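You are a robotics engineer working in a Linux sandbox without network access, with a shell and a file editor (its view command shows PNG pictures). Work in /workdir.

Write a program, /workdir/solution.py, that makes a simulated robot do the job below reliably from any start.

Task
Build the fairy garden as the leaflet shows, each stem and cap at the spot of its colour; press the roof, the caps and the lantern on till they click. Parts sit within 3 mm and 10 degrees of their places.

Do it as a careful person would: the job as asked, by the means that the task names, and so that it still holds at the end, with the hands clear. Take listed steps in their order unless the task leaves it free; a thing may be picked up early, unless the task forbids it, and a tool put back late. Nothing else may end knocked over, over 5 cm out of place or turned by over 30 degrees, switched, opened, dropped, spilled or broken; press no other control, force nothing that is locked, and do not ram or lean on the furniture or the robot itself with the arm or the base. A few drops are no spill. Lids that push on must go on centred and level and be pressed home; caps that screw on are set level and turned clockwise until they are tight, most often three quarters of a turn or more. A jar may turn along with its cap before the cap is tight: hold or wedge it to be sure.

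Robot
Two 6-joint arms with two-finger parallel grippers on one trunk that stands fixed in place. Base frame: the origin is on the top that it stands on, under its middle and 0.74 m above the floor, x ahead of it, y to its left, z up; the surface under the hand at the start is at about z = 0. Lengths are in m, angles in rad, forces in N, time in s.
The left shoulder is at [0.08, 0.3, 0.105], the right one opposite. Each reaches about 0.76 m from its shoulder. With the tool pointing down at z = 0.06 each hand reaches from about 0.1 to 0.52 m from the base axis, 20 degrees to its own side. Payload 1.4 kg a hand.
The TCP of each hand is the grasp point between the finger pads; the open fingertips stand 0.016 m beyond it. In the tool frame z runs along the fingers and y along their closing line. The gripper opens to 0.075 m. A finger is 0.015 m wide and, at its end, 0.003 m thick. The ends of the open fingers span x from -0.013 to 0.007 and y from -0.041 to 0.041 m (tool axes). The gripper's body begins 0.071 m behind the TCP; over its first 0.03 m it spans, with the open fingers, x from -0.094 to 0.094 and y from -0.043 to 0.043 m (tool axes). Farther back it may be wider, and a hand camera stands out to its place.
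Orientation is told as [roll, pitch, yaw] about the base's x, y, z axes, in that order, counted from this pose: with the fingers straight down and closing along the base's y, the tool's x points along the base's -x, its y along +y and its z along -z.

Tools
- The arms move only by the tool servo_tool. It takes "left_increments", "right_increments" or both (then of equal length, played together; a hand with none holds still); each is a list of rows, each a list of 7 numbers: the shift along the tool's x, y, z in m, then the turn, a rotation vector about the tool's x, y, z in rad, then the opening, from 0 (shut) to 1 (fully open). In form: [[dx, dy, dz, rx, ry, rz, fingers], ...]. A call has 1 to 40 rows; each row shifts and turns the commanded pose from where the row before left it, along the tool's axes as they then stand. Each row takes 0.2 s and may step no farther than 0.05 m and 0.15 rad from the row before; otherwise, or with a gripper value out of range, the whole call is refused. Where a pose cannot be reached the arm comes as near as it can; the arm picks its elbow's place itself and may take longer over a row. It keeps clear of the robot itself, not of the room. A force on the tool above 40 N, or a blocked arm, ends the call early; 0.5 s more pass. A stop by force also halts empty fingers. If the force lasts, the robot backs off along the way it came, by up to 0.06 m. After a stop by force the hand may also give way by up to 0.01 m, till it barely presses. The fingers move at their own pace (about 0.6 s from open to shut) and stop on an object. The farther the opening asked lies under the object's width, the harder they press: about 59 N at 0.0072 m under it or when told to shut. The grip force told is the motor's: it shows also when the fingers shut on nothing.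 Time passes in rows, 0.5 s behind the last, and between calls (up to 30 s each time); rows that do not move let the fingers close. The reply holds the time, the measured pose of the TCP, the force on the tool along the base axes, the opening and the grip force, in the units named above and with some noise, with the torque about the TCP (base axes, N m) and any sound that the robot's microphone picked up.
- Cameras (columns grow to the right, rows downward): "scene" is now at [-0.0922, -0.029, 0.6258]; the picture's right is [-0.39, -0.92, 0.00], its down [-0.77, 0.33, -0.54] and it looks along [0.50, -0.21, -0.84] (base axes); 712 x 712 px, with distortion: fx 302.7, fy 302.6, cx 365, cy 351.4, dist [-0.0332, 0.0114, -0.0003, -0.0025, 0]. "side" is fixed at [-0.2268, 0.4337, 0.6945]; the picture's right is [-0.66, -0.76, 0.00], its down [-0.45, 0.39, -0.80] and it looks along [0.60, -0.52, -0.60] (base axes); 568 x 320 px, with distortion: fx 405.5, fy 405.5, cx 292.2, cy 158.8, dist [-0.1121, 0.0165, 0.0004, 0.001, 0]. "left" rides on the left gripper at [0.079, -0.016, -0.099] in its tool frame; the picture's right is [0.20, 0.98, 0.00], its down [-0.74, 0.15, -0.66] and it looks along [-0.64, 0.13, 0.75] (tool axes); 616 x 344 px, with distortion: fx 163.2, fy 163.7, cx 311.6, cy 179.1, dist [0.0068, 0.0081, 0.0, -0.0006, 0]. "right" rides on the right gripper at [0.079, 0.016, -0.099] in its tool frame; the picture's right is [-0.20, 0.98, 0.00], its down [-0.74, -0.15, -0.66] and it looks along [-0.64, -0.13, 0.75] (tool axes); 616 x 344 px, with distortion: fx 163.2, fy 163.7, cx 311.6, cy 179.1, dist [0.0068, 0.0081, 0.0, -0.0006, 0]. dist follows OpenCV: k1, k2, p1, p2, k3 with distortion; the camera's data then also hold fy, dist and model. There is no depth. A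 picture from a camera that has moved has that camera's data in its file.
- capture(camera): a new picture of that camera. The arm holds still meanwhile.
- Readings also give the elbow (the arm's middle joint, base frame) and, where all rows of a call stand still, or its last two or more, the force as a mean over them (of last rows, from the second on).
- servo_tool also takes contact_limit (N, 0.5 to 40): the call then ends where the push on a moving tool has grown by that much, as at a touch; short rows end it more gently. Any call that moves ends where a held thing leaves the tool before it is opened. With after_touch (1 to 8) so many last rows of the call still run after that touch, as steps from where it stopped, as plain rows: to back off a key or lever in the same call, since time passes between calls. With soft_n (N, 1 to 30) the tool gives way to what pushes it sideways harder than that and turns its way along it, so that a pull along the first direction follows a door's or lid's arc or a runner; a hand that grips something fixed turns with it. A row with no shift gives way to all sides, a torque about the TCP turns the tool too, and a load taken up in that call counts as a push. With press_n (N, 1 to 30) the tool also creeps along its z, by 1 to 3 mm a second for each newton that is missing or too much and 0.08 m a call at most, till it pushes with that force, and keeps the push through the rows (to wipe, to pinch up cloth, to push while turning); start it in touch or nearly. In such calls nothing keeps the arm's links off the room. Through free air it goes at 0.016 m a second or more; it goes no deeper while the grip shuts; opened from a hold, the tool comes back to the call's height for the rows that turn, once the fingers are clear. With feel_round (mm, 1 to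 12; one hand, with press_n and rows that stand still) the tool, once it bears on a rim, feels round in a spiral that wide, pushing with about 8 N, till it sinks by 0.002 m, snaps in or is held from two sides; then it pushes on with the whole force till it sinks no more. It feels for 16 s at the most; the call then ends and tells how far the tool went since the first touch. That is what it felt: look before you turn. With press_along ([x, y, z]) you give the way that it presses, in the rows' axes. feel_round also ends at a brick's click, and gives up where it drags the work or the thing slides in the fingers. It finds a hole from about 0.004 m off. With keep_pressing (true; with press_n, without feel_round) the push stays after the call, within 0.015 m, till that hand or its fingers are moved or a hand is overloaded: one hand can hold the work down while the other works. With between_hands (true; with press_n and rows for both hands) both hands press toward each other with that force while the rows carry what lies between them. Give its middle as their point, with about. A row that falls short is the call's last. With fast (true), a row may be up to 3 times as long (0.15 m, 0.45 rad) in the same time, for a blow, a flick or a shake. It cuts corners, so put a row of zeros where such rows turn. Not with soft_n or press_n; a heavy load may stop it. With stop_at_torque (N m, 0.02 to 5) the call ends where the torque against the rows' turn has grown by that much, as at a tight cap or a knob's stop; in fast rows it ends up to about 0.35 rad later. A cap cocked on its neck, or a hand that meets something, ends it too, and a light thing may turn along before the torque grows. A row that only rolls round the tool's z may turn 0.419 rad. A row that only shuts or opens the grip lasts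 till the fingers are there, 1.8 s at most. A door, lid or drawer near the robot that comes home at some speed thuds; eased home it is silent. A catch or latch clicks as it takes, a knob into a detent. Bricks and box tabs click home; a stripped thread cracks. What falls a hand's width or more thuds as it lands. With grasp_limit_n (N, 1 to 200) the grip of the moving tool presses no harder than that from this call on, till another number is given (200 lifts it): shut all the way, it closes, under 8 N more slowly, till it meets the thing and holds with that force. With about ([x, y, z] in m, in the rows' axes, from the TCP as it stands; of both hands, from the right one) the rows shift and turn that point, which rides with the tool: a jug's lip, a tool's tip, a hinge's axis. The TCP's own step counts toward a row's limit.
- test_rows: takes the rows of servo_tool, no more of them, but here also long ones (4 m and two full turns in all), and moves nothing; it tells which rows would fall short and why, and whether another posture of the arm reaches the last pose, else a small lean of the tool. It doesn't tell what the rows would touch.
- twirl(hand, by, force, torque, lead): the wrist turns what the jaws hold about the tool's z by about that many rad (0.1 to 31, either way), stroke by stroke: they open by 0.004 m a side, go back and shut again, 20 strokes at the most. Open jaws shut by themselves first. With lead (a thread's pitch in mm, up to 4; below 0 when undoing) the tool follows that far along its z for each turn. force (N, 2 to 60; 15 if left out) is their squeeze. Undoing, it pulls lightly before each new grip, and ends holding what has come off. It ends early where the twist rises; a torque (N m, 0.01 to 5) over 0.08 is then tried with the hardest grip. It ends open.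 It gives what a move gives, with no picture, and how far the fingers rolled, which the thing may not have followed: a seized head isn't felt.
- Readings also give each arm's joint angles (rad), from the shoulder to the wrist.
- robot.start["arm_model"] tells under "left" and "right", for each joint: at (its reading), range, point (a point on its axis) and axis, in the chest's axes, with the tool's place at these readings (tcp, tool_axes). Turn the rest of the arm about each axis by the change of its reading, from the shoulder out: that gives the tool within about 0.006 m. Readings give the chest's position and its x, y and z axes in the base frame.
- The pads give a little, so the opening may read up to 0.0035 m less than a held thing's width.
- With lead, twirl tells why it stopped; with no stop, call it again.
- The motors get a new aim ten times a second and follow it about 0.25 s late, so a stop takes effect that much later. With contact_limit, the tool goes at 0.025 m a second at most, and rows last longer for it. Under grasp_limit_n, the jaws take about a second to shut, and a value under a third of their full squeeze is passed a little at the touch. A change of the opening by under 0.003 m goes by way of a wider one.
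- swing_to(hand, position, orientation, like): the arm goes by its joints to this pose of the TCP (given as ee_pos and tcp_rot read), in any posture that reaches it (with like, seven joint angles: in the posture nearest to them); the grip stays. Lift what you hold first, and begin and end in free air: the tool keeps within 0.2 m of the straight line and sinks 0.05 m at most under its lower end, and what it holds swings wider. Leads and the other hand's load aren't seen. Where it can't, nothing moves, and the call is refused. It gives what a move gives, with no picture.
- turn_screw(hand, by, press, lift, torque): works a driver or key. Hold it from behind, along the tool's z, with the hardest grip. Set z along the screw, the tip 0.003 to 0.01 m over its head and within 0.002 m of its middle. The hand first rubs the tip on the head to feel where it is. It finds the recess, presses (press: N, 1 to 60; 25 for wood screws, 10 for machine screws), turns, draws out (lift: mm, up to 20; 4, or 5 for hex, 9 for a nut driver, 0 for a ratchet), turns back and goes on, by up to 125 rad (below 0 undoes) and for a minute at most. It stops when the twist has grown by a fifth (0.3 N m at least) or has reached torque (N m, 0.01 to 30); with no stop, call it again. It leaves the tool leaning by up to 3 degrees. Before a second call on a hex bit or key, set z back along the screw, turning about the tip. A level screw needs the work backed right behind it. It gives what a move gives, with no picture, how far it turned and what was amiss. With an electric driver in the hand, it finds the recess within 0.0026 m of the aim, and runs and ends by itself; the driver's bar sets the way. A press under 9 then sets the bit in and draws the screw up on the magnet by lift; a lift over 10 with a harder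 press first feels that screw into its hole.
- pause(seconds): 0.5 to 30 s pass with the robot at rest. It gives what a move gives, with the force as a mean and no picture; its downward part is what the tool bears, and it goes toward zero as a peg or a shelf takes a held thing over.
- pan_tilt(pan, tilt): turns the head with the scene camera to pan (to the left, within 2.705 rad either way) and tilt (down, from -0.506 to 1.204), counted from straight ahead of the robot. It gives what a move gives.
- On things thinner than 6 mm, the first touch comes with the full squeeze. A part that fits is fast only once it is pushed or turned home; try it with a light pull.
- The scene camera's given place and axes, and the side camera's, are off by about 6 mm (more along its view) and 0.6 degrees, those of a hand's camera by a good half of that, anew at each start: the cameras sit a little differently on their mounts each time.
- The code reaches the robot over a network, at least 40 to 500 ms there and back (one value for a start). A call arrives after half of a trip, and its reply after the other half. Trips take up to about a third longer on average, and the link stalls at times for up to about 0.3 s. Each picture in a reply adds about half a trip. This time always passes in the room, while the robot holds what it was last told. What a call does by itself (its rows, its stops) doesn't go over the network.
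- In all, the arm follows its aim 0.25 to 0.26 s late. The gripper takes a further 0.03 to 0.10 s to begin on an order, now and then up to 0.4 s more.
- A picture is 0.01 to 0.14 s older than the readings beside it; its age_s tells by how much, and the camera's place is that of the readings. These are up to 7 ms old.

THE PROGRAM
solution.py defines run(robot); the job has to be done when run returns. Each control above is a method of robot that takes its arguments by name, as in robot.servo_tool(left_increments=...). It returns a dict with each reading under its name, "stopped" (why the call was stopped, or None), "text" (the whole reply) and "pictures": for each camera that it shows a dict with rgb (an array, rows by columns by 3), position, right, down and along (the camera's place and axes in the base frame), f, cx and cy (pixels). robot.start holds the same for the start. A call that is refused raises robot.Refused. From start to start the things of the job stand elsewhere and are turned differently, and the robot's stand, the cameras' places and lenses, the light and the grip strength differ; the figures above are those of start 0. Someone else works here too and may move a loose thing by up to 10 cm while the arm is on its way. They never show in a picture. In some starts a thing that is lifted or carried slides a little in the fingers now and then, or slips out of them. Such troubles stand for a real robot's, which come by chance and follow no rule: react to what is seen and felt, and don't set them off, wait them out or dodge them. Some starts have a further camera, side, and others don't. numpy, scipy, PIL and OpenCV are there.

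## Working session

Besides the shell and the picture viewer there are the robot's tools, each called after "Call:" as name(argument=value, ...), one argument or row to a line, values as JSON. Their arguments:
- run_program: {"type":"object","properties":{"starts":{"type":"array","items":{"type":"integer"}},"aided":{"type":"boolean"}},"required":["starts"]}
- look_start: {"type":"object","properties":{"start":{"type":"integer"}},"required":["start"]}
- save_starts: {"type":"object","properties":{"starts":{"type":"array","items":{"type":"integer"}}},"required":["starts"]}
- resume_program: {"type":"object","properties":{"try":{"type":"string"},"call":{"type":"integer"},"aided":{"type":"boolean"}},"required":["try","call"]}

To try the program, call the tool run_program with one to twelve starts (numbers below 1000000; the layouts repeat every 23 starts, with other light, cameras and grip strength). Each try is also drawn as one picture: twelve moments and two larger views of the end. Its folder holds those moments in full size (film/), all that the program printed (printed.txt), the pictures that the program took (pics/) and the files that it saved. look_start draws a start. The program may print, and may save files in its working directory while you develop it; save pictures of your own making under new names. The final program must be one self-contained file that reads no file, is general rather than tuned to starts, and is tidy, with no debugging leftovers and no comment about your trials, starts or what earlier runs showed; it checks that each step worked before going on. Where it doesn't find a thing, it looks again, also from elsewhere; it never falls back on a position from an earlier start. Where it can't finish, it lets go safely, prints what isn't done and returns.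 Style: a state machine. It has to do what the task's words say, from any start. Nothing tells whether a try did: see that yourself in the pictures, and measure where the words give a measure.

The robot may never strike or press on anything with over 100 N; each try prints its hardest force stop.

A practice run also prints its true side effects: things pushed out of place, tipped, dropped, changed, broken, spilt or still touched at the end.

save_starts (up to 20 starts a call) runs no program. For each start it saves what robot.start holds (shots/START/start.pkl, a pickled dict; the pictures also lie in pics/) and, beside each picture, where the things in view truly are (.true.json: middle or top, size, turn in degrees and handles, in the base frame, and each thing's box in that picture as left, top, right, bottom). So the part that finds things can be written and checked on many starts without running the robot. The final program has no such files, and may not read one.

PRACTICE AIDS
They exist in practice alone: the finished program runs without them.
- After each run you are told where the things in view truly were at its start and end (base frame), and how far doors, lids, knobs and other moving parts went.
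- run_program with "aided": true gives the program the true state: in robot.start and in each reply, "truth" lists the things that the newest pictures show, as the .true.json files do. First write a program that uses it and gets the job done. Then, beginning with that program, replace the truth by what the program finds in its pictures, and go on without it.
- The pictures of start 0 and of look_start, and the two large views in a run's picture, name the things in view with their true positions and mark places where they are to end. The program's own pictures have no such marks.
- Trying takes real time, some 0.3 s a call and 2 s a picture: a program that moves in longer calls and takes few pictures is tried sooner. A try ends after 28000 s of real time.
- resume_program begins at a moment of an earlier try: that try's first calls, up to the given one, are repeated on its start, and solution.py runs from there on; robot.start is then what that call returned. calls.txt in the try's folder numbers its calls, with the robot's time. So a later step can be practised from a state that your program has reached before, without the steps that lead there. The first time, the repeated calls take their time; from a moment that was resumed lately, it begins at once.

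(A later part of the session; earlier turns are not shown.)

```bash
cd /workdir; cat src/32_paints.py src/34_shape.py src/36_kit.py src/38_parts.py
```

```text
# Colours as they look beside the table, which counts as (1, 1, 1).
PAINTS = {
    "cream": (1.0, 0.97, 0.86), "cream inside": (0.57, 0.54, 0.45), "pink": (0.96, 0.78, 0.8),
    "pink inside": (0.51, 0.39, 0.38), "clay": (0.83, 0.48, 0.27), "clay inside": (0.4, 0.19, 0.08),
    "frame": (0.45, 0.34, 0.24), "pane": (0.74, 0.63, 0.3), "brass": (0.68, 0.53, 0.18), "stone": (0.57, 0.57, 0.58),
    "teal": (0.23, 0.57, 0.59), "white": (1.02, 1.04, 1.1), "flame": (1.03, 0.88, 0.6), "iron": (0.28, 0.29, 0.32),
    "bark": (0.45, 0.32, 0.22), "sawn": (0.96, 0.84, 0.66), "wood": (0.62, 0.46, 0.34), "rail": (0.5, 0.37, 0.27),
    "red": (0.89, 0.35, 0.34), "purple": (0.63, 0.46, 0.9), "yellow": (1.09, 0.92, 0.32), "blue": (0.33, 0.56, 0.9),
    "rack": (0.86, 0.71, 0.53), "hole": (0.2, 0.18, 0.15), "finger": (0.33, 0.33, 0.35)}


# ---------------------------------------------------------------- shapes

def lathe(profile, sides=24, start=0.0):
    """Faces of a turned body; its profile (radius, height, paint) runs outwards, up and inwards."""
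    ring, faces = circle(sides, start), []
    for (r0, z0, _), (r1, z1, paint) in zip(profile, profile[1:]):
        cuts = np.linspace((r0, z0), (r1, z1), int(np.hypot(r1 - r0, z1 - z0) / 14) + 2)
        loops = [np.c_[ring * r, np.full(sides, z)] for r, z in cuts]
        for low, high in zip(loops, loops[1:]):
            faces += [(np.array([low[i - 1], low[i], high[i], high[i - 1]]), paint) for i in range(sides)]
    return faces


def slab(xs, bottoms, tops, front, back, paint):
    """Faces of a flat piece between two curves over x, which reaches from y = front to y = back."""
    xs, bottoms, tops = np.broadcast_arrays(xs, bottoms, tops)
    cuts = [np.array([(x, front, low), (x, back, low), (x, back, high), (x, front, high)], float)
            for x, low, high in zip(xs, bottoms, tops)]
    faces = [np.array([a[i - 1], a[i], b[i], b[i - 1]]) for a, b in zip(cuts, cuts[1:]) for i in range(4)]
    return [(face, paint) for face in faces + [cuts[0][::-1], cuts[-1]]]


def boss(profile, radius, height, degrees):
    """A small turned body that stands out of a wall, so many degrees round from the front."""
    T = flat(0, 0, np.radians(degrees)) @ pose(rot([np.pi / 2, 0, 0]), (0, -radius, height))
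    return [(apply(T, corners), paint) for corners, paint in lathe(profile, 12)]


class Shape:
    """A body made of painted four-cornered faces."""

    def __init__(self, faces, trim=()):
        corners, paints = zip(*faces, *trim)
        self.corners = np.array(corners) * MM
        self.colours = np.array([PAINTS[paint] for paint in paints], np.float32)
        self.centres = self.corners.mean(1)
        cross = np.cross(self.corners[:, 2] - self.corners[:, 0], self.corners[:, 3] - self.corners[:, 1])
        self.areas, self.normals = norm(cross) / 2, unit(cross * 1e6)
        self.lead = np.repeat([0.0, 0.01], [len(faces), len(trim)])


class Drawing:
    """How a shape would look in a view: colour, cover, normal and depth within a window."""

    def __init__(self, view, shape, T, margin, fine=3):
        self.cover = None
        C = inverse(view.pose) @ T
        centres, normals = apply(C, shape.centres), shape.normals @ C[:3, :3].T
        facing = (centres * normals).sum(1)
        shown = np.flatnonzero((facing < -1e-6) & (centres[:, 2] > 0.02))
        if len(shown) == 0:
            return
        shown = shown[np.argsort(shape.lead[shown] - norm(centres[shown]))]
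        corners = apply(C, shape.corners[shown])
        pixels = view.pixels(corners)
        low = np.maximum(pixels.min((0, 1)) - margin, 0).astype(int)
        high = np.minimum(pixels.max((0, 1)) + margin + 2, view.size).astype(int)
        if (high - low <= margin + 3).any():
            return
        self.window = np.s_[low[1]:high[1], low[0]:high[0]]
        faces = np.zeros((high - low)[::-1] * fine, np.uint16)
        for number, face in enumerate((((pixels - low + 0.5) * fine - 0.5) * 16).round().astype(np.int32), 1):
            cv2.fillConvexPoly(faces, face, number, 8, 4)
        table = np.zeros((2, len(shown) + 1, 4), np.float32)
        table[0, 1:, :3], table[1, 1:, :3], table[:, 1:, 3] = shape.colours[shown], shape.normals[shown] @ T[:3, :3].T, 1
        colour, normal = (cv2.resize(column.take(faces, 0), high - low, interpolation=cv2.INTER_AREA) for column in table)
        self.colour, self.normal, self.cover = colour[..., :3], normal[..., :3], colour[..., 3]
        face = faces[fine // 2::fine, fine // 2::fine].astype(int) - 1
        slant = np.minimum((normals[shown][face] * view.grid[self.window]).sum(2), -1e-6)
        depth = np.clip(facing[shown][face] / slant, corners[..., 2].min(1)[face], corners[..., 2].max(1)[face])
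        self.depth = np.where(face >= 0, depth, FAR).astype(np.float32)


def fill(image, known, sigma):
    """A smoothed image in which what is known spreads over the rest."""
    both = np.dstack([image * known[..., None], known])
    both = blur(both, sigma) + 0.003 * cv2.blur(both, (25, 25)) + 1e-6 * both.mean((0, 1))
    return both[..., :-1] / (both[..., -1:] + 1e-12)


def compare(view, shape, T, slack, floor=-1.0):
    """Sets a drawing of the shape against the picture, allowing for an offset of `slack` pixels.

    What lies under the height `floor` counts as hidden.
    Returns the normal equations for a better pose, and the misfit with and without the shape.
    """
    drawing = Drawing(view, shape, T, 6 + 2 * slack)
    if drawing.cover is None or (drawing.depth < FAR).sum() < 12:
        return np.zeros((6, 6)), np.zeros(6), 0.0, 0.0
    seen = view.rgb[drawing.window]
    colour, normal, cover = (blur(layer, 0.7) for layer in (drawing.colour, drawing.normal, drawing.cover))
    depth = fill(drawing.depth[..., None], np.float32(drawing.depth < FAR), 0.8)
    surface = view.grid[drawing.window] * depth
    free = (view.depth[drawing.window] > depth[..., 0]) & (surface @ view.pose[2, :3] + view.pose[2, 3] > floor)
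    free = cv2.erode(np.float32(free), np.ones((3, 3)))
    away = cv2.distanceTransform(np.uint8(drawing.cover < 0.5), cv2.DIST_L2, 3)
    behind = fill(seen, np.clip(away - 1.4 - slack, 0, 1) * free, 1.5)
    weight = free * (away < 3 + 1.5 * slack)
    own = seen - (1 - cover[..., None]) * behind

    # Light: a level that depends on the way a face turns, and a slowly changing shade.
    terms = np.dstack([np.ones_like(cover), normal / (cover[..., None] + 1e-4)])
    power, product = (colour ** 2).sum(2), (colour * own).sum(2)
    stray = ((own - colour * (product / (power + 1e-4))[..., None]) ** 2).sum(2)
    trust = weight * cover ** 2 / (1 + stray / 0.08 ** 2)
    flat_terms = terms.reshape(-1, 4)
    firm = 0.02 * (trust * power).sum() + 0.01
    light = np.linalg.solve(flat_terms.T @ (flat_terms * (trust * power).reshape(-1, 1)) + firm * np.eye(4),
                            flat_terms.T @ (trust * product).ravel() + firm * DAYLIGHT)
    level = np.clip(terms @ np.float32(light), 0.35, 1.5)
    firm = 0.15 * (trust * power).sum() / (trust.sum() + 1e-3) + 1e-4
    shade = (blur(trust * level * product, 3 + 2 * slack) + firm) / (blur(trust * level ** 2 * power, 3 + 2 * slack) + firm)
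    colour, shade = colour * level[..., None], np.clip(shade, 0.7, 1.3)[..., None]

    slopes = [shade * np.gradient(colour, axis=axis) - behind * np.gradient(cover, axis=axis)[..., None] for axis in (1, 0)]
    layers = [layer @ CONTRAST for layer in (own - shade * colour, seen - behind, *slopes)]
    gap, plain, *slopes = (blur(layer * free[..., None], 0.7 * slack) for layer in layers) if slack else layers
    misfit, without = (gap ** 2).sum(2), (plain ** 2).sum(2)
    usual = np.median(misfit[weight > 0]) + 0.015 ** 2 if weight.any() else 1.0
    slopes = np.stack(slopes, -1)[weight > 0]
    steep = (slopes ** 2).sum((1, 2))
    scale = usual + steep * (0.4 + 0.5 * slack) ** 2
    root = np.sqrt(1 / (1 + misfit[weight > 0] / scale / 3) / scale / 12)[:, None]
    C = inverse(view.pose) @ T
    flow = motion(view, surface[weight > 0].astype(float), C[:3, 3], C[:3, :3])
    J = (-(slopes * root[..., None]) @ flow).reshape(-1, 6)
    cost = [(weight * np.log1p(each / 0.06 ** 2)).sum() for each in (misfit, without)]
    return J.T @ J, J.T @ (gap[weight > 0] * root).ravel(), *cost


def fit_shape(views, shape, T, spread, slacks=(2, 1, 0, 0), centre=None, floor=-1.0):
    """The pose near T that fits the views best, held to `centre` by the covariance `spread` (own axes).

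    Returns the pose, the share of the pictures' contrast there that the shape explains, and the covariance.
    """
    centre = T if centre is None else centre
    prior = np.linalg.inv(spread)
    for slack in slacks:
        H, g, misfit, without = (sum(terms) for terms in zip(*(compare(view, shape, T, slack, floor) for view in views)))
        covariance = np.linalg.inv(H + prior)
        T = T @ step(covariance @ (1.2 * g - prior @ between(centre, T)))
    return T, (without - misfit) / (without + 10), covariance


def sigmas(*six):
    """Covariance of a pose from three deviations in millimetres and three in degrees."""
    return np.diag((np.array(six) * np.repeat([MM, np.pi / 180], 3) + 1e-6) ** 2)


# ---------------------------------------------------------------- the kit

BORE = [(0, 0, None), (3.6, 0, "hole")]


def painted(paint, *profile):
    return [(radius, height, paint) for radius, height in profile]


def peg(foot, length=7):
    return painted("brass", (3, foot + length - 1), (2, foot + length), (0, foot + length))


def windows(radius, height, *degrees):
    profile = [(6, 0, None), (6, 0.8, "frame"), (4.7, 0.8, "frame"), (0, 0.8, "pane")]
    return [face for angle in degrees for face in boss(profile, radius, height, angle)]


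def door_shape():
    across, up = circle(20)[10::-1].T * 11.9
    return Shape(slab(across, 0, 27 + up, -2.3, 2.3, "teal"), boss([(1.9, 0, None), (0, 0.6, "brass")], 2.3, 21, 0))


def tea_light_shape():
    return Shape(lathe(painted("white", (0, 0), (16, 0), (17, 1), (17, 15), (16, 16), (2, 16))
                       + painted("flame", (3.7, 22.5), (2, 29), (0, 33))))


def lower_storey_shape():
    wall = lathe(painted("cream", (22.1, 0), (25.5, 0), (27.8, 8), (27.6, 20), (27.3, 28), (25.8, 46), (22.1, 46))
                 + painted("cream inside", (22.1, 28), (22.1, 20), (22.1, 0)), 32)
    middles = np.array([corners.mean(0) for corners, _ in wall])
    doorway = (middles[:, 1] < 0) & (np.hypot(middles[:, 0], np.maximum(middles[:, 2] - 17, 0)) < 9.5)
    return Shape([face for face, gap in zip(wall, doorway) if not gap], windows(26.8, 28, -70, 70))


def upper_storey_shape():
    return Shape(lathe(painted("pink inside", (17, 0), (20.5, 0), (21, 7))
                       + painted("pink", (25.7, 7), (23.8, 22), (23.3, 37), (17, 37))
                       + painted("pink inside", (17, 0)), 32), windows(23.4, 24, 0, 120, 240))


def roof_shape():
    return Shape(lathe(painted("cream", (0, 0), (16.4, 0), (16.4, 8))
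                       + painted("red", (38, 8), (41.2, 13), (39.8, 17), (35.3, 24), (29, 30), (20, 34.7), (9.2, 39.3))
                       + painted("stone", (9.2, 56), (3, 56)) + peg(56, 8), 32))


def chimney_pot_shape():
    return Shape(lathe(BORE + painted("clay", (8.3, 0), (8.3, 3), (7.4, 4), (7, 15), (8.3, 16), (8.3, 20), (5.5, 20))
                       + painted("clay inside", (5.5, 12), (0, 12)), 16))


def stem_shape(top, colour):
    return Shape(lathe(BORE + painted("cream", (9.3, 0), (11, 4), (7.3, 14), (7.2, top - 5.6))
                       + painted(colour, (7.2, top - 2.2)) + painted("cream", (6.8, top), (3, top)) + peg(top), 16))


def lamp_post_shape():
    return Shape(lathe(BORE + painted("iron", (11.3, 0), (11.3, 2.7), (6.9, 9.5), (5.5, 16), (5.3, 54), (6.7, 56),
                                      (6.7, 58), (3, 58)) + peg(58), 16))


def cap_shape(radius, colour):
    dome = circle(20)[:6] * (radius, 0.75 * radius) + (0, 8)
    return Shape(lathe(BORE + painted(colour, (radius - 1, 0), (radius, 1), *dome)))


def lantern_shape():
    body = lathe(BORE + painted("iron", (9.8, 0), (9.8, 3), (9.4, 3)) + painted("pane", (9.4, 16))
                 + painted("iron", (11.2, 16), (11.2, 18), (1.3, 26.4), (0, 26.4)), 6)
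    bar = slab([8.8, 10.2], 3, 16, -0.5, 0.5, "iron")
    return Shape(body + [(apply(flat(0, 0, np.radians(angle)), corners), paint)
                         for angle in range(30, 360, 60) for corners, paint in bar])


def stump_shape():
    return Shape(lathe(BORE + painted("bark", (14.9, 0), (13.2, 6.5), (12.7, 20), (11.9, 20)) + painted("sawn", (0, 20))))


def bridge_shape():
    def arch(x):
        return 19.9 - 7.8 * (x / 28) ** 2

    x = np.linspace(-27.8, 27.8, 11)
    deck = slab(x, arch(x) - 1.8, arch(x), -10, 10, "wood")
    feet = slab([-28, -18], 0, 11, -10, 10, "stone") + slab([18, 28], 0, 11, -10, 10, "stone")
    rails = []
    for y in (-9.1, 9.1):
        rails += slab(x, arch(x) + 9.2, arch(x) + 10.8, y - 0.8, y + 0.8, "rail")
        for post in range(-26, 27, 13):
            rails += slab([post - 0.8, post + 0.8], arch(post), arch(post) + 9.2, y - 0.8, y + 0.8, "rail")
    return Shape(deck + feet, rails)


def fence_shape():
    faces = []
    for x in np.arange(-2, 3) * 9.45:
        faces += slab([x - 2.8, x, x + 2.8], 0, [28.3, 31.2, 28.3], -2.3, 2.3, "white")
    for x in np.arange(-2, 2) * 9.45:
        faces += slab([x + 2.8, x + 6.65], 0, 8, -2.3, 2.3, "white") + slab([x + 2.8, x + 6.65], 19, 22, -1, 1, "white")
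    return Shape(faces)


# ---------------------------------------------------------------- the parts and their places

ALL_ROUND = range(0, 360, 15)
SLOT_DEPTH = 8
RACK_HALF, RACK_FLOOR, RACK_TOP = (0.034, 0.073), 0.005, 0.013
RACK_SLOTS = (-0.06, -0.02, 0.02, 0.06)

# The share of a picture's contrast that a part's plain shape explains, where it is not about 0.62.
USUAL_FITS = {"lamp post": 0.8, "stump": 0.78, "upper storey": 0.75, "tea light": 0.72, "bridge": 0.7, "lantern": 0.68,
              "short stem": 0.52, "door": 0.5, "fence": 0.5}


class Part:
    """One part of the kit, and what is known of it.

    place: x, y and height over the lawn of its underside, once it is seated.
    lead: how far above that it first meets its peg, ring or slot.
    grips: the turns (degrees) in which the fingers may close on it, its width there, and the fingertips' height.
    period: the turn (degrees) after which it looks the same; 0 if it is round.
    """

    def __init__(self, name, shape, paints, place, lead, grips, period=0, on=None, clicks=False, racked=False):
        self.name, self.shape, self.paints, self.grips = name, shape, paints, grips
        self.goal = shift(place[0] * MM, place[1] * MM, (LAWN + place[2]) * MM)
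        self.lead, self.period, self.on, self.clicks, self.racked = lead * MM, period, on, clicks, racked
        corners = shape.corners.reshape(-1, 3)
        self.cloud = corners[np.unique((corners / 0.005).round(), axis=0, return_index=True)[1]]
        self.height, self.radius = corners[:, 2].max(), norm(corners[:, :2]).max()
        self.flat_sided = racked or period == 180
        self.usual_fit = USUAL_FITS.get(name, 0.62)
        self.middle = UP * self.height / 2
        self.pose = self.seat = self.turn_known = None
        self.done, self.failures = False, []

    def solids(self, T):
        if self.flat_sided:
            return [Solid(T, *self.shape.corners.max((0, 1))[:2], 0, self.height)]
        heights, radii = self.shape.corners[..., 2], norm(self.shape.corners[..., :2])
        slim = radii[heights > 0.6 * self.height].max()
        return [Solid(T, 0, 0, self.radius, heights[radii > slim + MM].max(initial=0) + 0.004), Solid(T, 0, 0, slim, self.height)]


def kit():
    """The parts in the leaflet's order."""
    def round_grip(width, tips):
        return [(ALL_ROUND, width, tips)]

    door = Part("door", door_shape(), ["teal"], (*DOOR_SLOT, -SLOT_DEPTH), SLOT_DEPTH,
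                [((90, 270), 23.8, 13), ((0, 180), 4.6, 25)], period=360, racked=True)
    light = Part("tea light", tea_light_shape(), ["white", "flame"], (*COTTAGE, 0), 6, round_grip(34, 7.5))
    lower = Part("lower storey", lower_storey_shape(), ["cream", "cream inside"], (*COTTAGE, 0), 6,
                 round_grip(55, 18), period=360)
    upper = Part("upper storey", upper_storey_shape(), ["pink", "pink inside"], (*COTTAGE, 39), 7,
                 round_grip(48, 17), period=360, on=lower)
    roof = Part("roof", roof_shape(), ["red"], (*COTTAGE, 68), 8, round_grip(18.4, 42), on=upper, clicks=True)
    pot = Part("chimney pot", chimney_pot_shape(), ["clay", "clay inside"], (*COTTAGE, 124), 8, round_grip(16.6, 4), on=roof)
    post = Part("lamp post", lamp_post_shape(), ["iron"], (*SPOTS["black"], 0), 10, round_grip(13, 30))
    stems, tops = [], [Part("lantern", lantern_shape(), ["iron", "pane"], (*SPOTS["black"], 58), 7,
                            [(range(0, 360, 60), 19.4, 4)], period=60, on=post, clicks=True)]
    for size, top, colour, radius in (("tall", 52, "purple", 20), ("medium", 38, "yellow", 17.5), ("short", 24, "blue", 15)):
        stems.append(Part(size + " stem", stem_shape(top, colour), ["cream", "brass"], (*SPOTS[colour], 0), 10, round_grip(15, top / 2)))
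        tops.append(Part(colour + " cap", cap_shape(radius, colour), [colour], (*SPOTS[colour], top), 7,
                         round_grip(2 * radius, 1.5), on=stems[-1], clicks=True))
    stump = Part("stump", stump_shape(), ["bark", "sawn"], (*SPOTS["brown"], 0), 10, round_grip(26.5, 6))
    bridge = Part("bridge", bridge_shape(), ["wood", "rail"], (*np.mean(BRIDGE_SLOTS, 0), -SLOT_DEPTH), SLOT_DEPTH,
                  [((0, 180), 20, 12)], period=180)
    fences = [Part("fence", fence_shape(), ["white"], (*slot, -SLOT_DEPTH), SLOT_DEPTH,
                   [((0, 180), 4.6, 15), ((90, 270), 43.4, 13)], period=180, racked=True) for slot in FENCE_SLOTS]
    return [door, light, lower, upper, roof, pot, post, *stems, *tops, stump, bridge, *fences]
```

```bash
cd /workdir; cat src/40_findboard.py src/42_room.py src/44_search.py src/46_body.py
```

```text
def plan_view(view, frame, xs, ys, z, image):
    """An image of the view, redrawn on the grid xs (rows) by ys (columns) of a level plane in a frame."""
    grid = np.stack(np.broadcast_arrays(xs[:, None], ys[None], z), -1)
    points = apply(inverse(view.pose) @ frame, grid)
    return sample(image, np.where(points[..., 2:] > 0.02, view.pixels(points), -9))


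def lawn_share(rgb):
    red, green, blue = cv2.split(rgb)
    return np.clip((green - np.maximum(red, blue)) / (green + 0.05) * 8 - 0.5, 0, 1)


def search_board(view, guess, reach, turns):
    """The board's pose on the table near a guess, by its pattern of green, and how well that fits."""
    cell, rim = 2.0, 14
    half = ((BOARD_HALF + rim) / cell).astype(int)
    lawn = np.zeros(2 * half + 1, np.float32)
    for i, (outline, _) in enumerate(board_outlines()):
        cv2.fillPoly(lawn, [((outline / cell + half)[:, ::-1] * 16).astype(np.int32)], float(i == 0), shift=4)
    lawn = np.where(lawn > 0.5, 0.5, -1.0).astype(np.float32)
    pad = int(reach / MM / cell)
    xs, ys = (np.arange(-n - pad, n + pad + 1) * cell * MM for n in half)
    image = np.dstack([(2 * lawn_share(view.rgb) - 1) * view.free, view.free])
    best = (-np.inf, guess, 0.0)
    for turn in turns:
        frame = guess @ flat(0, 0, turn)
        green, shown = cv2.split(plan_view(view, frame, xs, ys, LAWN * MM, image))
        scores = cv2.matchTemplate(green, lawn, cv2.TM_CCORR)
        i, j = np.unravel_index(scores.argmax(), scores.shape)
        if scores[i, j] > best[0]:
            most = (shown[i:i + len(lawn), j:j + lawn.shape[1]] * abs(lawn)).sum()
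            best = scores[i, j], frame @ shift((i - pad) * cell * MM, (j - pad) * cell * MM), scores[i, j] / (most + 50)
    return best[1:]



# ---------------------------------------------------------------- the room

class Solid:
    """An obstacle: a box that stands on the pose T, swollen sideways by `radius`."""

    def __init__(self, T, half_x, half_y, radius, top, bottom=0.0):
        self.pose = T @ shift(z=(top + bottom) / 2)
        self.back = inverse(self.pose)
        self.half, self.radius = np.array([half_x, half_y, (top - bottom) / 2]), radius
        self.extent = abs(T[:3, :3]) @ (self.half + [radius, radius, 0])

    def distance(self, points):
        x, y, z = np.moveaxis(abs(apply(self.back, points)) - self.half, -1, 0)
        side = np.hypot(np.maximum(x, 0), np.maximum(y, 0)) + np.minimum(np.maximum(x, y), 0) - self.radius
        return np.hypot(np.maximum(side, 0), np.maximum(z, 0)) + np.minimum(np.maximum(side, z), 0)


def distances(points, solids, reach):
    """How far each point lies from the nearest solid or the table, up to `reach` (one value a column)."""
    result = np.minimum(points[..., 2], reach)
    low, high = points.min(0) - reach[:, None], points.max(0) + reach[:, None]
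    for solid in solids:
        near = ((low < solid.pose[:3, 3] + solid.extent) & (high > solid.pose[:3, 3] - solid.extent)).all(1)
        if near.any():
            result[:, near] = np.minimum(result[:, near], solid.distance(points[:, near]))
    return result


ROBOT_BODY = [Solid(shift(), 0, 0, 0.03, 0.7), Solid(shift(), 0, 0, 0.066, 0.055)] + [
    Solid(shift(0.06, y), *size) for y in (-0.3, 0.3) for size in ((0.036, 0.1, 0.012, 0.03), (0.036, 0.036, 0.012, 0.075))]
POST = [np.c_[0.03 * circle(16), z + np.arange(16) % 2 * 0.05] for z in np.arange(0, 0.3, 0.04)]

LEAFLET_LEAN = pose(rot([0, -1.1, 0]))
LEAFLET_LAWNS = np.array([(220, 152), (202, 45), (198, -58), (194, -160), (118, -50), (118, -150),
                          (35, 154), (34, 52), (40, -50), (44, -150)])


def scan(view, image, points, weights, xs, ys, yaws):
    """The pose on the table at which the weighted points gather the most from an image, and that sum."""
    places = np.stack(np.meshgrid(xs, ys, 0.0), -1).reshape(-1, 1, 3)
    scores = np.array([sample(image, view.project(places + apply(flat(0, 0, yaw), points))) @ weights for yaw in yaws])
    turn, place = np.unravel_index(scores.argmax(), scores.shape)
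    return flat(*places[place, 0, :2], yaws[turn]), scores.max()


def find_leaflet(view, board):
    """The leaning leaflet behind the garden base, found by the lawns that are drawn on it."""
    offsets = np.array([(0, -25), (0, 5), (0, 25), (0, -51), (0, 51), (40, 0)])
    points = apply(LEAFLET_LEAN, np.pad((LEAFLET_LAWNS[:, None] + offsets).reshape(-1, 2), ((0, 0), (0, 1))) * MM)
    weights = np.tile([1, 1, 1, -0.5, -0.5, -2], len(LEAFLET_LAWNS)) / 30
    image = blur(lawn_share(view.rgb), 2) * view.free
    T, span = shift(board[0, 3] + 0.27, board[1, 3]), np.linspace(-1, 1, 25)
    for reach in (0.18, 0.03):
        T, score = scan(view, image, points, weights, T[0, 3] + span * reach, T[1, 3] + span * reach,
                        yaw_of(T) + span[::2] * 2 * reach)
    return T if score > 0.05 else None


def find_wall(view, board):
    """The wall or table edge on the right, found by the dark seam at its foot."""
    light = np.log(view.rgb.mean(2) + 0.02)
    image = np.clip(light - cv2.medianBlur(np.uint8(np.clip(light * 80 + 200, 0, 255)), 15) / 80 + 2.5, -0.1, 0.03)
    image = np.float32(image * cv2.erode(view.free * (light > -1.0), np.ones((5, 5))))
    points = np.linspace((-0.3, 0, 0), (0.3, 0, 0), 100)
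    T, score = scan(view, image, points, np.full(100, -0.01), [0.25], board[1, 3] - np.arange(0.2, 0.8, 0.002),
                    np.linspace(-0.1, 0.1, 21))
    return T if score > 0.015 else None


# ---------------------------------------------------------------- searching the table

LEVELS = 40
COLOURS = (np.indices([LEVELS] * 3).reshape(3, -1).T + 0.5) * 1.3 / LEVELS


def likeness(paint, darkest=0.6, brightest=1.15):
    """How well each of the COLOURS passes for a paint, lit more or less."""
    paint = np.array(paint)
    light = np.clip(COLOURS @ paint / (paint @ paint), darkest, brightest)[:, None]
    tint = unit((paint - paint.mean() + 1e-6) @ CONTRAST)
    gap = (COLOURS - light * paint) @ CONTRAST
    along = gap @ tint
    return 1 / (1 + (along / (0.035 + 0.25 * np.ptp(paint))) ** 2 + ((gap ** 2).sum(1) - along ** 2) / (0.035 + 0.08 * np.ptp(paint)) ** 2) ** 2


TABLE_LIKENESS = likeness((1, 1, 1), 0.45, 1.3)


class Search:
    """The colours that several views show at a grid of places over the table."""

    CELL = 0.004
    HEIGHTS = np.array([0.004, 0.010, 0.016, 0.024, 0.034, 0.046, 0.07, 0.1])

    def __init__(self, views, board):
        self.xs, self.ys = np.arange(0.0, 0.68, self.CELL), board[1, 3] + np.arange(-0.46, 0.56, self.CELL)
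        self.places = np.stack(np.broadcast_arrays(self.xs[:, None], self.ys, 0.0), -1)
        self.views, self.pixels, self.colours = views, [], []
        for view in views:
            points = apply(inverse(view.pose), self.places + self.HEIGHTS[:, None, None, None] * UP)
            self.pixels.append(np.float32(np.where(points[..., 2:] > 0.02, view.pixels(points), -9)))
            index = np.uint16(np.clip([sample(view.rgb * (LEVELS / 1.3), pixels) for pixels in self.pixels[-1]], 0, LEVELS - 1))
            self.colours.append((index[..., 0] * LEVELS + index[..., 1]) * LEVELS + index[..., 2])
        self.colours = np.array(self.colours)
        self.weigh()

    def weigh(self):
        """Lets each view count where it is near, looks down steeply and shows no known thing."""
        weights = []
        for view, layers in zip(self.views, self.pixels):
            away = norm(self.places - view.pose[:3, 3])
            free = np.array([sample(view.free, pixels) for pixels in layers]) > 0.99
            weights.append(free * np.float32(view.pose[2, 3] / away / (1 + (away / view.focal[0] / 0.002) ** 4)))
        self.weights = np.array(weights)

    def share(self, values):
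        """The mean, over the views, of a value that is given for each colour."""
        return (np.float32(values)[self.colours] * self.weights).sum(0) / (self.weights.sum(0) + 0.05)

    def painted(self, paints):
        own = np.max([likeness(PAINTS[paint]) for paint in paints], 0)
        return self.share(own / (own + TABLE_LIKENESS + 0.04))

    def clear_of(self, solids, gap):
        points = self.places.reshape(1, -1, 3) + UP * 0.01
        return np.all([solid.distance(points) > gap for solid in solids], 0).reshape(self.places.shape[:2])

    def candidates(self, part, allowed, count):
        """The places where the part's paints stand out most."""
        share = self.painted(part.paints)[self.HEIGHTS < part.height - 0.002].mean(0)
        size = part.radius / self.CELL
        score = (blur(share, 0.6 * size) - 0.7 * blur(share, 1.3 * size + 2)) * allowed
        peaks = np.argwhere((score == ndimage.maximum_filter(score, int(size) * 2 + 3)) & (score > 0.06))
        return [self.places[tuple(peak)] for peak in sorted(peaks, key=lambda peak: -score[tuple(peak)])[:count]]

    def rack(self):
        """The wooden rack's pose; its y points away from the robot."""
        wood = self.painted(["rack"])[1]
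        offsets = np.pad(np.indices((53, 53)).transpose(1, 2, 0) - 26, ((0, 0), (0, 0), (0, 1))) * self.CELL
        best = 0.15, None
        for yaw in np.radians(np.arange(-150, -29, 2)):
            outside = Solid(flat(0, 0, yaw), *RACK_HALF, 0, 1, -1).distance(offsets)
            inner, outer = np.clip(0.5 - outside / self.CELL, 0, 1), np.clip(4 - outside / self.CELL, 0, 1)
            scores = cv2.filter2D(wood, -1, inner / inner.sum() - (outer - inner) / (outer - inner).sum())
            if scores.max() > best[0]:
                best = scores.max(), flat(*self.places.reshape(-1, 3)[scores.argmax(), :2], yaw)
        return best[1]

    def strangers(self, allowed):
        """Solids round whatever else stands on the table."""
        filled = (self.share(np.minimum(3 * TABLE_LIKENESS, 1)) < 0.2) & ((self.weights > 0.02).sum(0) > 1) & allowed
        solids = []
        for layer, top in zip(np.logical_and.accumulate(filled), [*self.HEIGHTS[1:], 0.12]):
            layer = cv2.morphologyEx(np.uint8(layer), cv2.MORPH_OPEN, np.ones((3, 3)))
            for outline in cv2.findContours(layer.T.copy(), cv2.RETR_EXTERNAL, cv2.CHAIN_APPROX_SIMPLE)[0]:
                middle, size, degrees = cv2.minAreaRect(outline)
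                T = flat(*self.places[0, 0, :2] + np.array(middle) * self.CELL, np.radians(degrees))
                solids.append(Solid(T, *(np.array(size) + 1) * self.CELL / 2, 0, top))
        return solids



# ---------------------------------------------------------------- the arm's body

FULL_OPENING = 0.075

# Sections of a finger, from root to tip: z, least and most x, and the inner and outer face's y.
FINGER = np.array([(-68, -90, 8, 3, 22), (-53, -60, 8, 2, 21.5), (-38, -46, 7.5, 1, 14.8), (-15, -32, 7, 0, 5.8),
                   (0, -20, 6.5, 0, 3.6), (13, -8, 6, 0, 1.8), (15.5, -4.5, 4.5, 0, 1.3)])

# Balls that fill the links at the zero posture: link, x, z and radius.
LINK_BALLS = [(1, 80, z, 36) for z in (190, 235, 280, 325)] + [(2, 80, 375, 58), (2, 140, 425, 42)] + [
    (2, x, 429, 33) for x in (190, 235, 280)] + [(2, 325, 429, 42), (3, 360, 470, 34), (3, 399, 482, 36)]


def hand_shape(opening):
    """The fingers and the gripper's body, which hide a part of the hand camera's view."""
    faces = slab([-82, -40, -5], -101, -66, -43, 43, "finger") + slab([-76, -13], -135, -101, -31, 31, "finger")
    for side in (-1, 1):
        cuts = [np.array([(x, side * (opening / 2 / MM + y), z) for x, y in
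                          ((back, inner), (front, inner), (front, outer), (back, outer))])[::side]
                for z, back, front, inner, outer in [(-76, -80, 8, 0, 22), *FINGER]]
        faces += [(np.array([a[i - 1], a[i], b[i], b[i - 1]]), "finger") for a, b in zip(cuts, cuts[1:]) for i in range(4)]
    return Shape(faces)


def hand_balls(opening, sign):
    """Balls (x, y, z, radius) that fill the hand and the room it needs, in the tool's frame."""
    balls = []
    for z in (14, 7, 0, -8, -16, -25, -35, -45, -58):
        back, front, inner, outer = (np.interp(z, FINGER[:, 0], column) for column in FINGER[:, 1:].T)
        radius = max(outer - inner, 3) / 2
        balls += [(x, side * (opening / 2 / MM + inner + radius), z, radius + 2) for side in (-1, 1)
                  for x in np.linspace(back + radius, front - radius, int((front - back) / (8 + radius)) + 2)]
    balls += [(x, y, -79, 16) for x in range(-84, 1, 21) for y in (-33, -11, 11, 33)]
    balls += [(-44, 0, -110, 39), (-44, 0, -150, 39)]
    balls += [(86 - 2 * a + 7.4 * b, sign * (17 + 9.8 * a + 1.5 * b), -108 + 6.6 * b, 20) for a in (-1, 1) for b in (-1, 1)]
    return np.array(balls) * MM


class Body:
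    """Where the parts of an arm are, and ways for it between obstacles."""

    LIFTS = np.array([(-0.12, 0, 0), (-0.3, 0, 0), (-0.3, 0.15, 0.1), (-0.15, -0.2, 0.15), (-0.6, 0.1, 0.1),
                      (-0.7, 0.5, 0.1), (0, -0.45, 0.1), (-0.45, -0.3, 0.2)])

    def __init__(self, chain):
        self.chain = chain
        self.random = np.random.default_rng(0)

    def balls(self, q, opening, load=None):
        """Middles (one row a posture) and radii of the balls of the links, the hand and what it holds."""
        stand, true = self.chain.real(np.reshape(q, (-1, 6)))
        links = self.chain.links(true)
        hand = hand_balls(opening, self.chain.sign)
        hand = hand if load is None else np.r_[hand, load]
        middles = [carry(stand @ links[link], np.array([[x * MM, self.chain.foot[1], z * MM]])) for link, x, z, _ in LINK_BALLS]
        middles.append(carry(stand @ links[-1] @ self.chain.tool, hand[:, :3]))
        return np.concatenate(middles, 1), np.r_[[(ball[3] + 6) * MM for ball in LINK_BALLS], hand[:, 3]]

    def room(self, q, solids, opening, load=None, enough=0.03):
        """The least gap round the arm in each posture; -1 where the joints can't get there."""
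        shape, q = np.shape(q)[:-1], np.reshape(q, (-1, 6))
        gaps = np.full(len(q), -1.0)
        valid = np.flatnonzero(self.chain.margin(q) > 0.025)
        for first in range(0, len(valid), 60):
            some = valid[first:first + 60]
            middles, radii = self.balls(q[some], opening, load)
            gap = distances(middles + UP * 0.004, solids, radii + enough)
            hand, upper = middles[:, len(LINK_BALLS):], unit(middles[:, 1:2] - middles[:, :1])
            along = np.clip(((hand - middles[:, :1]) * upper).sum(2, keepdims=True), -0.085, 0.13)
            gap[:, len(LINK_BALLS):] = np.minimum(gap[:, len(LINK_BALLS):], norm(hand - middles[:, :1] - along * upper) - 0.04)
            gaps[some] = (gap - radii).min(1)
        return gaps.reshape(shape)

    def route(self, start, goal, solids, opening, load=None, wanted=0.012):
        """Postures that lead from start to goal by straight ways in joint space, or None."""
        lifts = np.pad(self.LIFTS, ((0, 0), (1, 2)))
        nodes = np.r_[[start, goal], start + lifts, goal + lifts, (start + goal) / 2 + lifts]
        nodes = np.r_[nodes, self.random.choice(nodes, 40) + self.random.normal(0, [0.3, 0.2, 0.2, 0.2, 0.3, 0.6], (40, 6))]
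        nodes[2:] = np.clip(nodes[2:], self.chain.low + 0.06, self.chain.high - 0.06)
        nodes[0] = np.clip(start, self.chain.low + 0.03, self.chain.high - 0.03)
        gaps = self.room(nodes, solids, opening, load, wanted)
        nodes = nodes[(np.arange(len(nodes)) < 2) | (gaps > 0.8 * wanted)]
        lengths = norm((nodes[:, None] - nodes) * [0.35, 0.35, 0.3, 0.2, 0.17, 0.12])
        costs, tried = lengths + 0.03, set()
        for _ in range(60):
            total, before = dijkstra(costs, indices=0, return_predecessors=True)
            way = [1]
            while way[0]:
                way.insert(0, before[way[0]])
            new = [edge for edge in zip(way, way[1:]) if edge not in tried]
            if not new:
                return list(nodes[way[1:]]) if total[1] < 100 else None
            for a, b in new:
                shares = np.linspace(0, 1, int(lengths[a, b] / 0.012) + 2)
                need = np.minimum.reduce([wanted + 0 * shares, gaps[0] + 0.2 * shares * lengths[a, b] + (a != 0),
                                          gaps[1] + 0.2 * (1 - shares) * lengths[a, b] + (b != 1)])
                gap = self.room(nodes[a] + shares[:, None] * (nodes[b] - nodes[a]), solids, opening, load, wanted)
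                blocked = (gap < np.minimum(need - 0.003, 0.25 * wanted)).any()
                costs[a, b] += 100 * (max((need - gap).max() - 0.001, 0) + blocked)
                tried.add((a, b))
        return None
```

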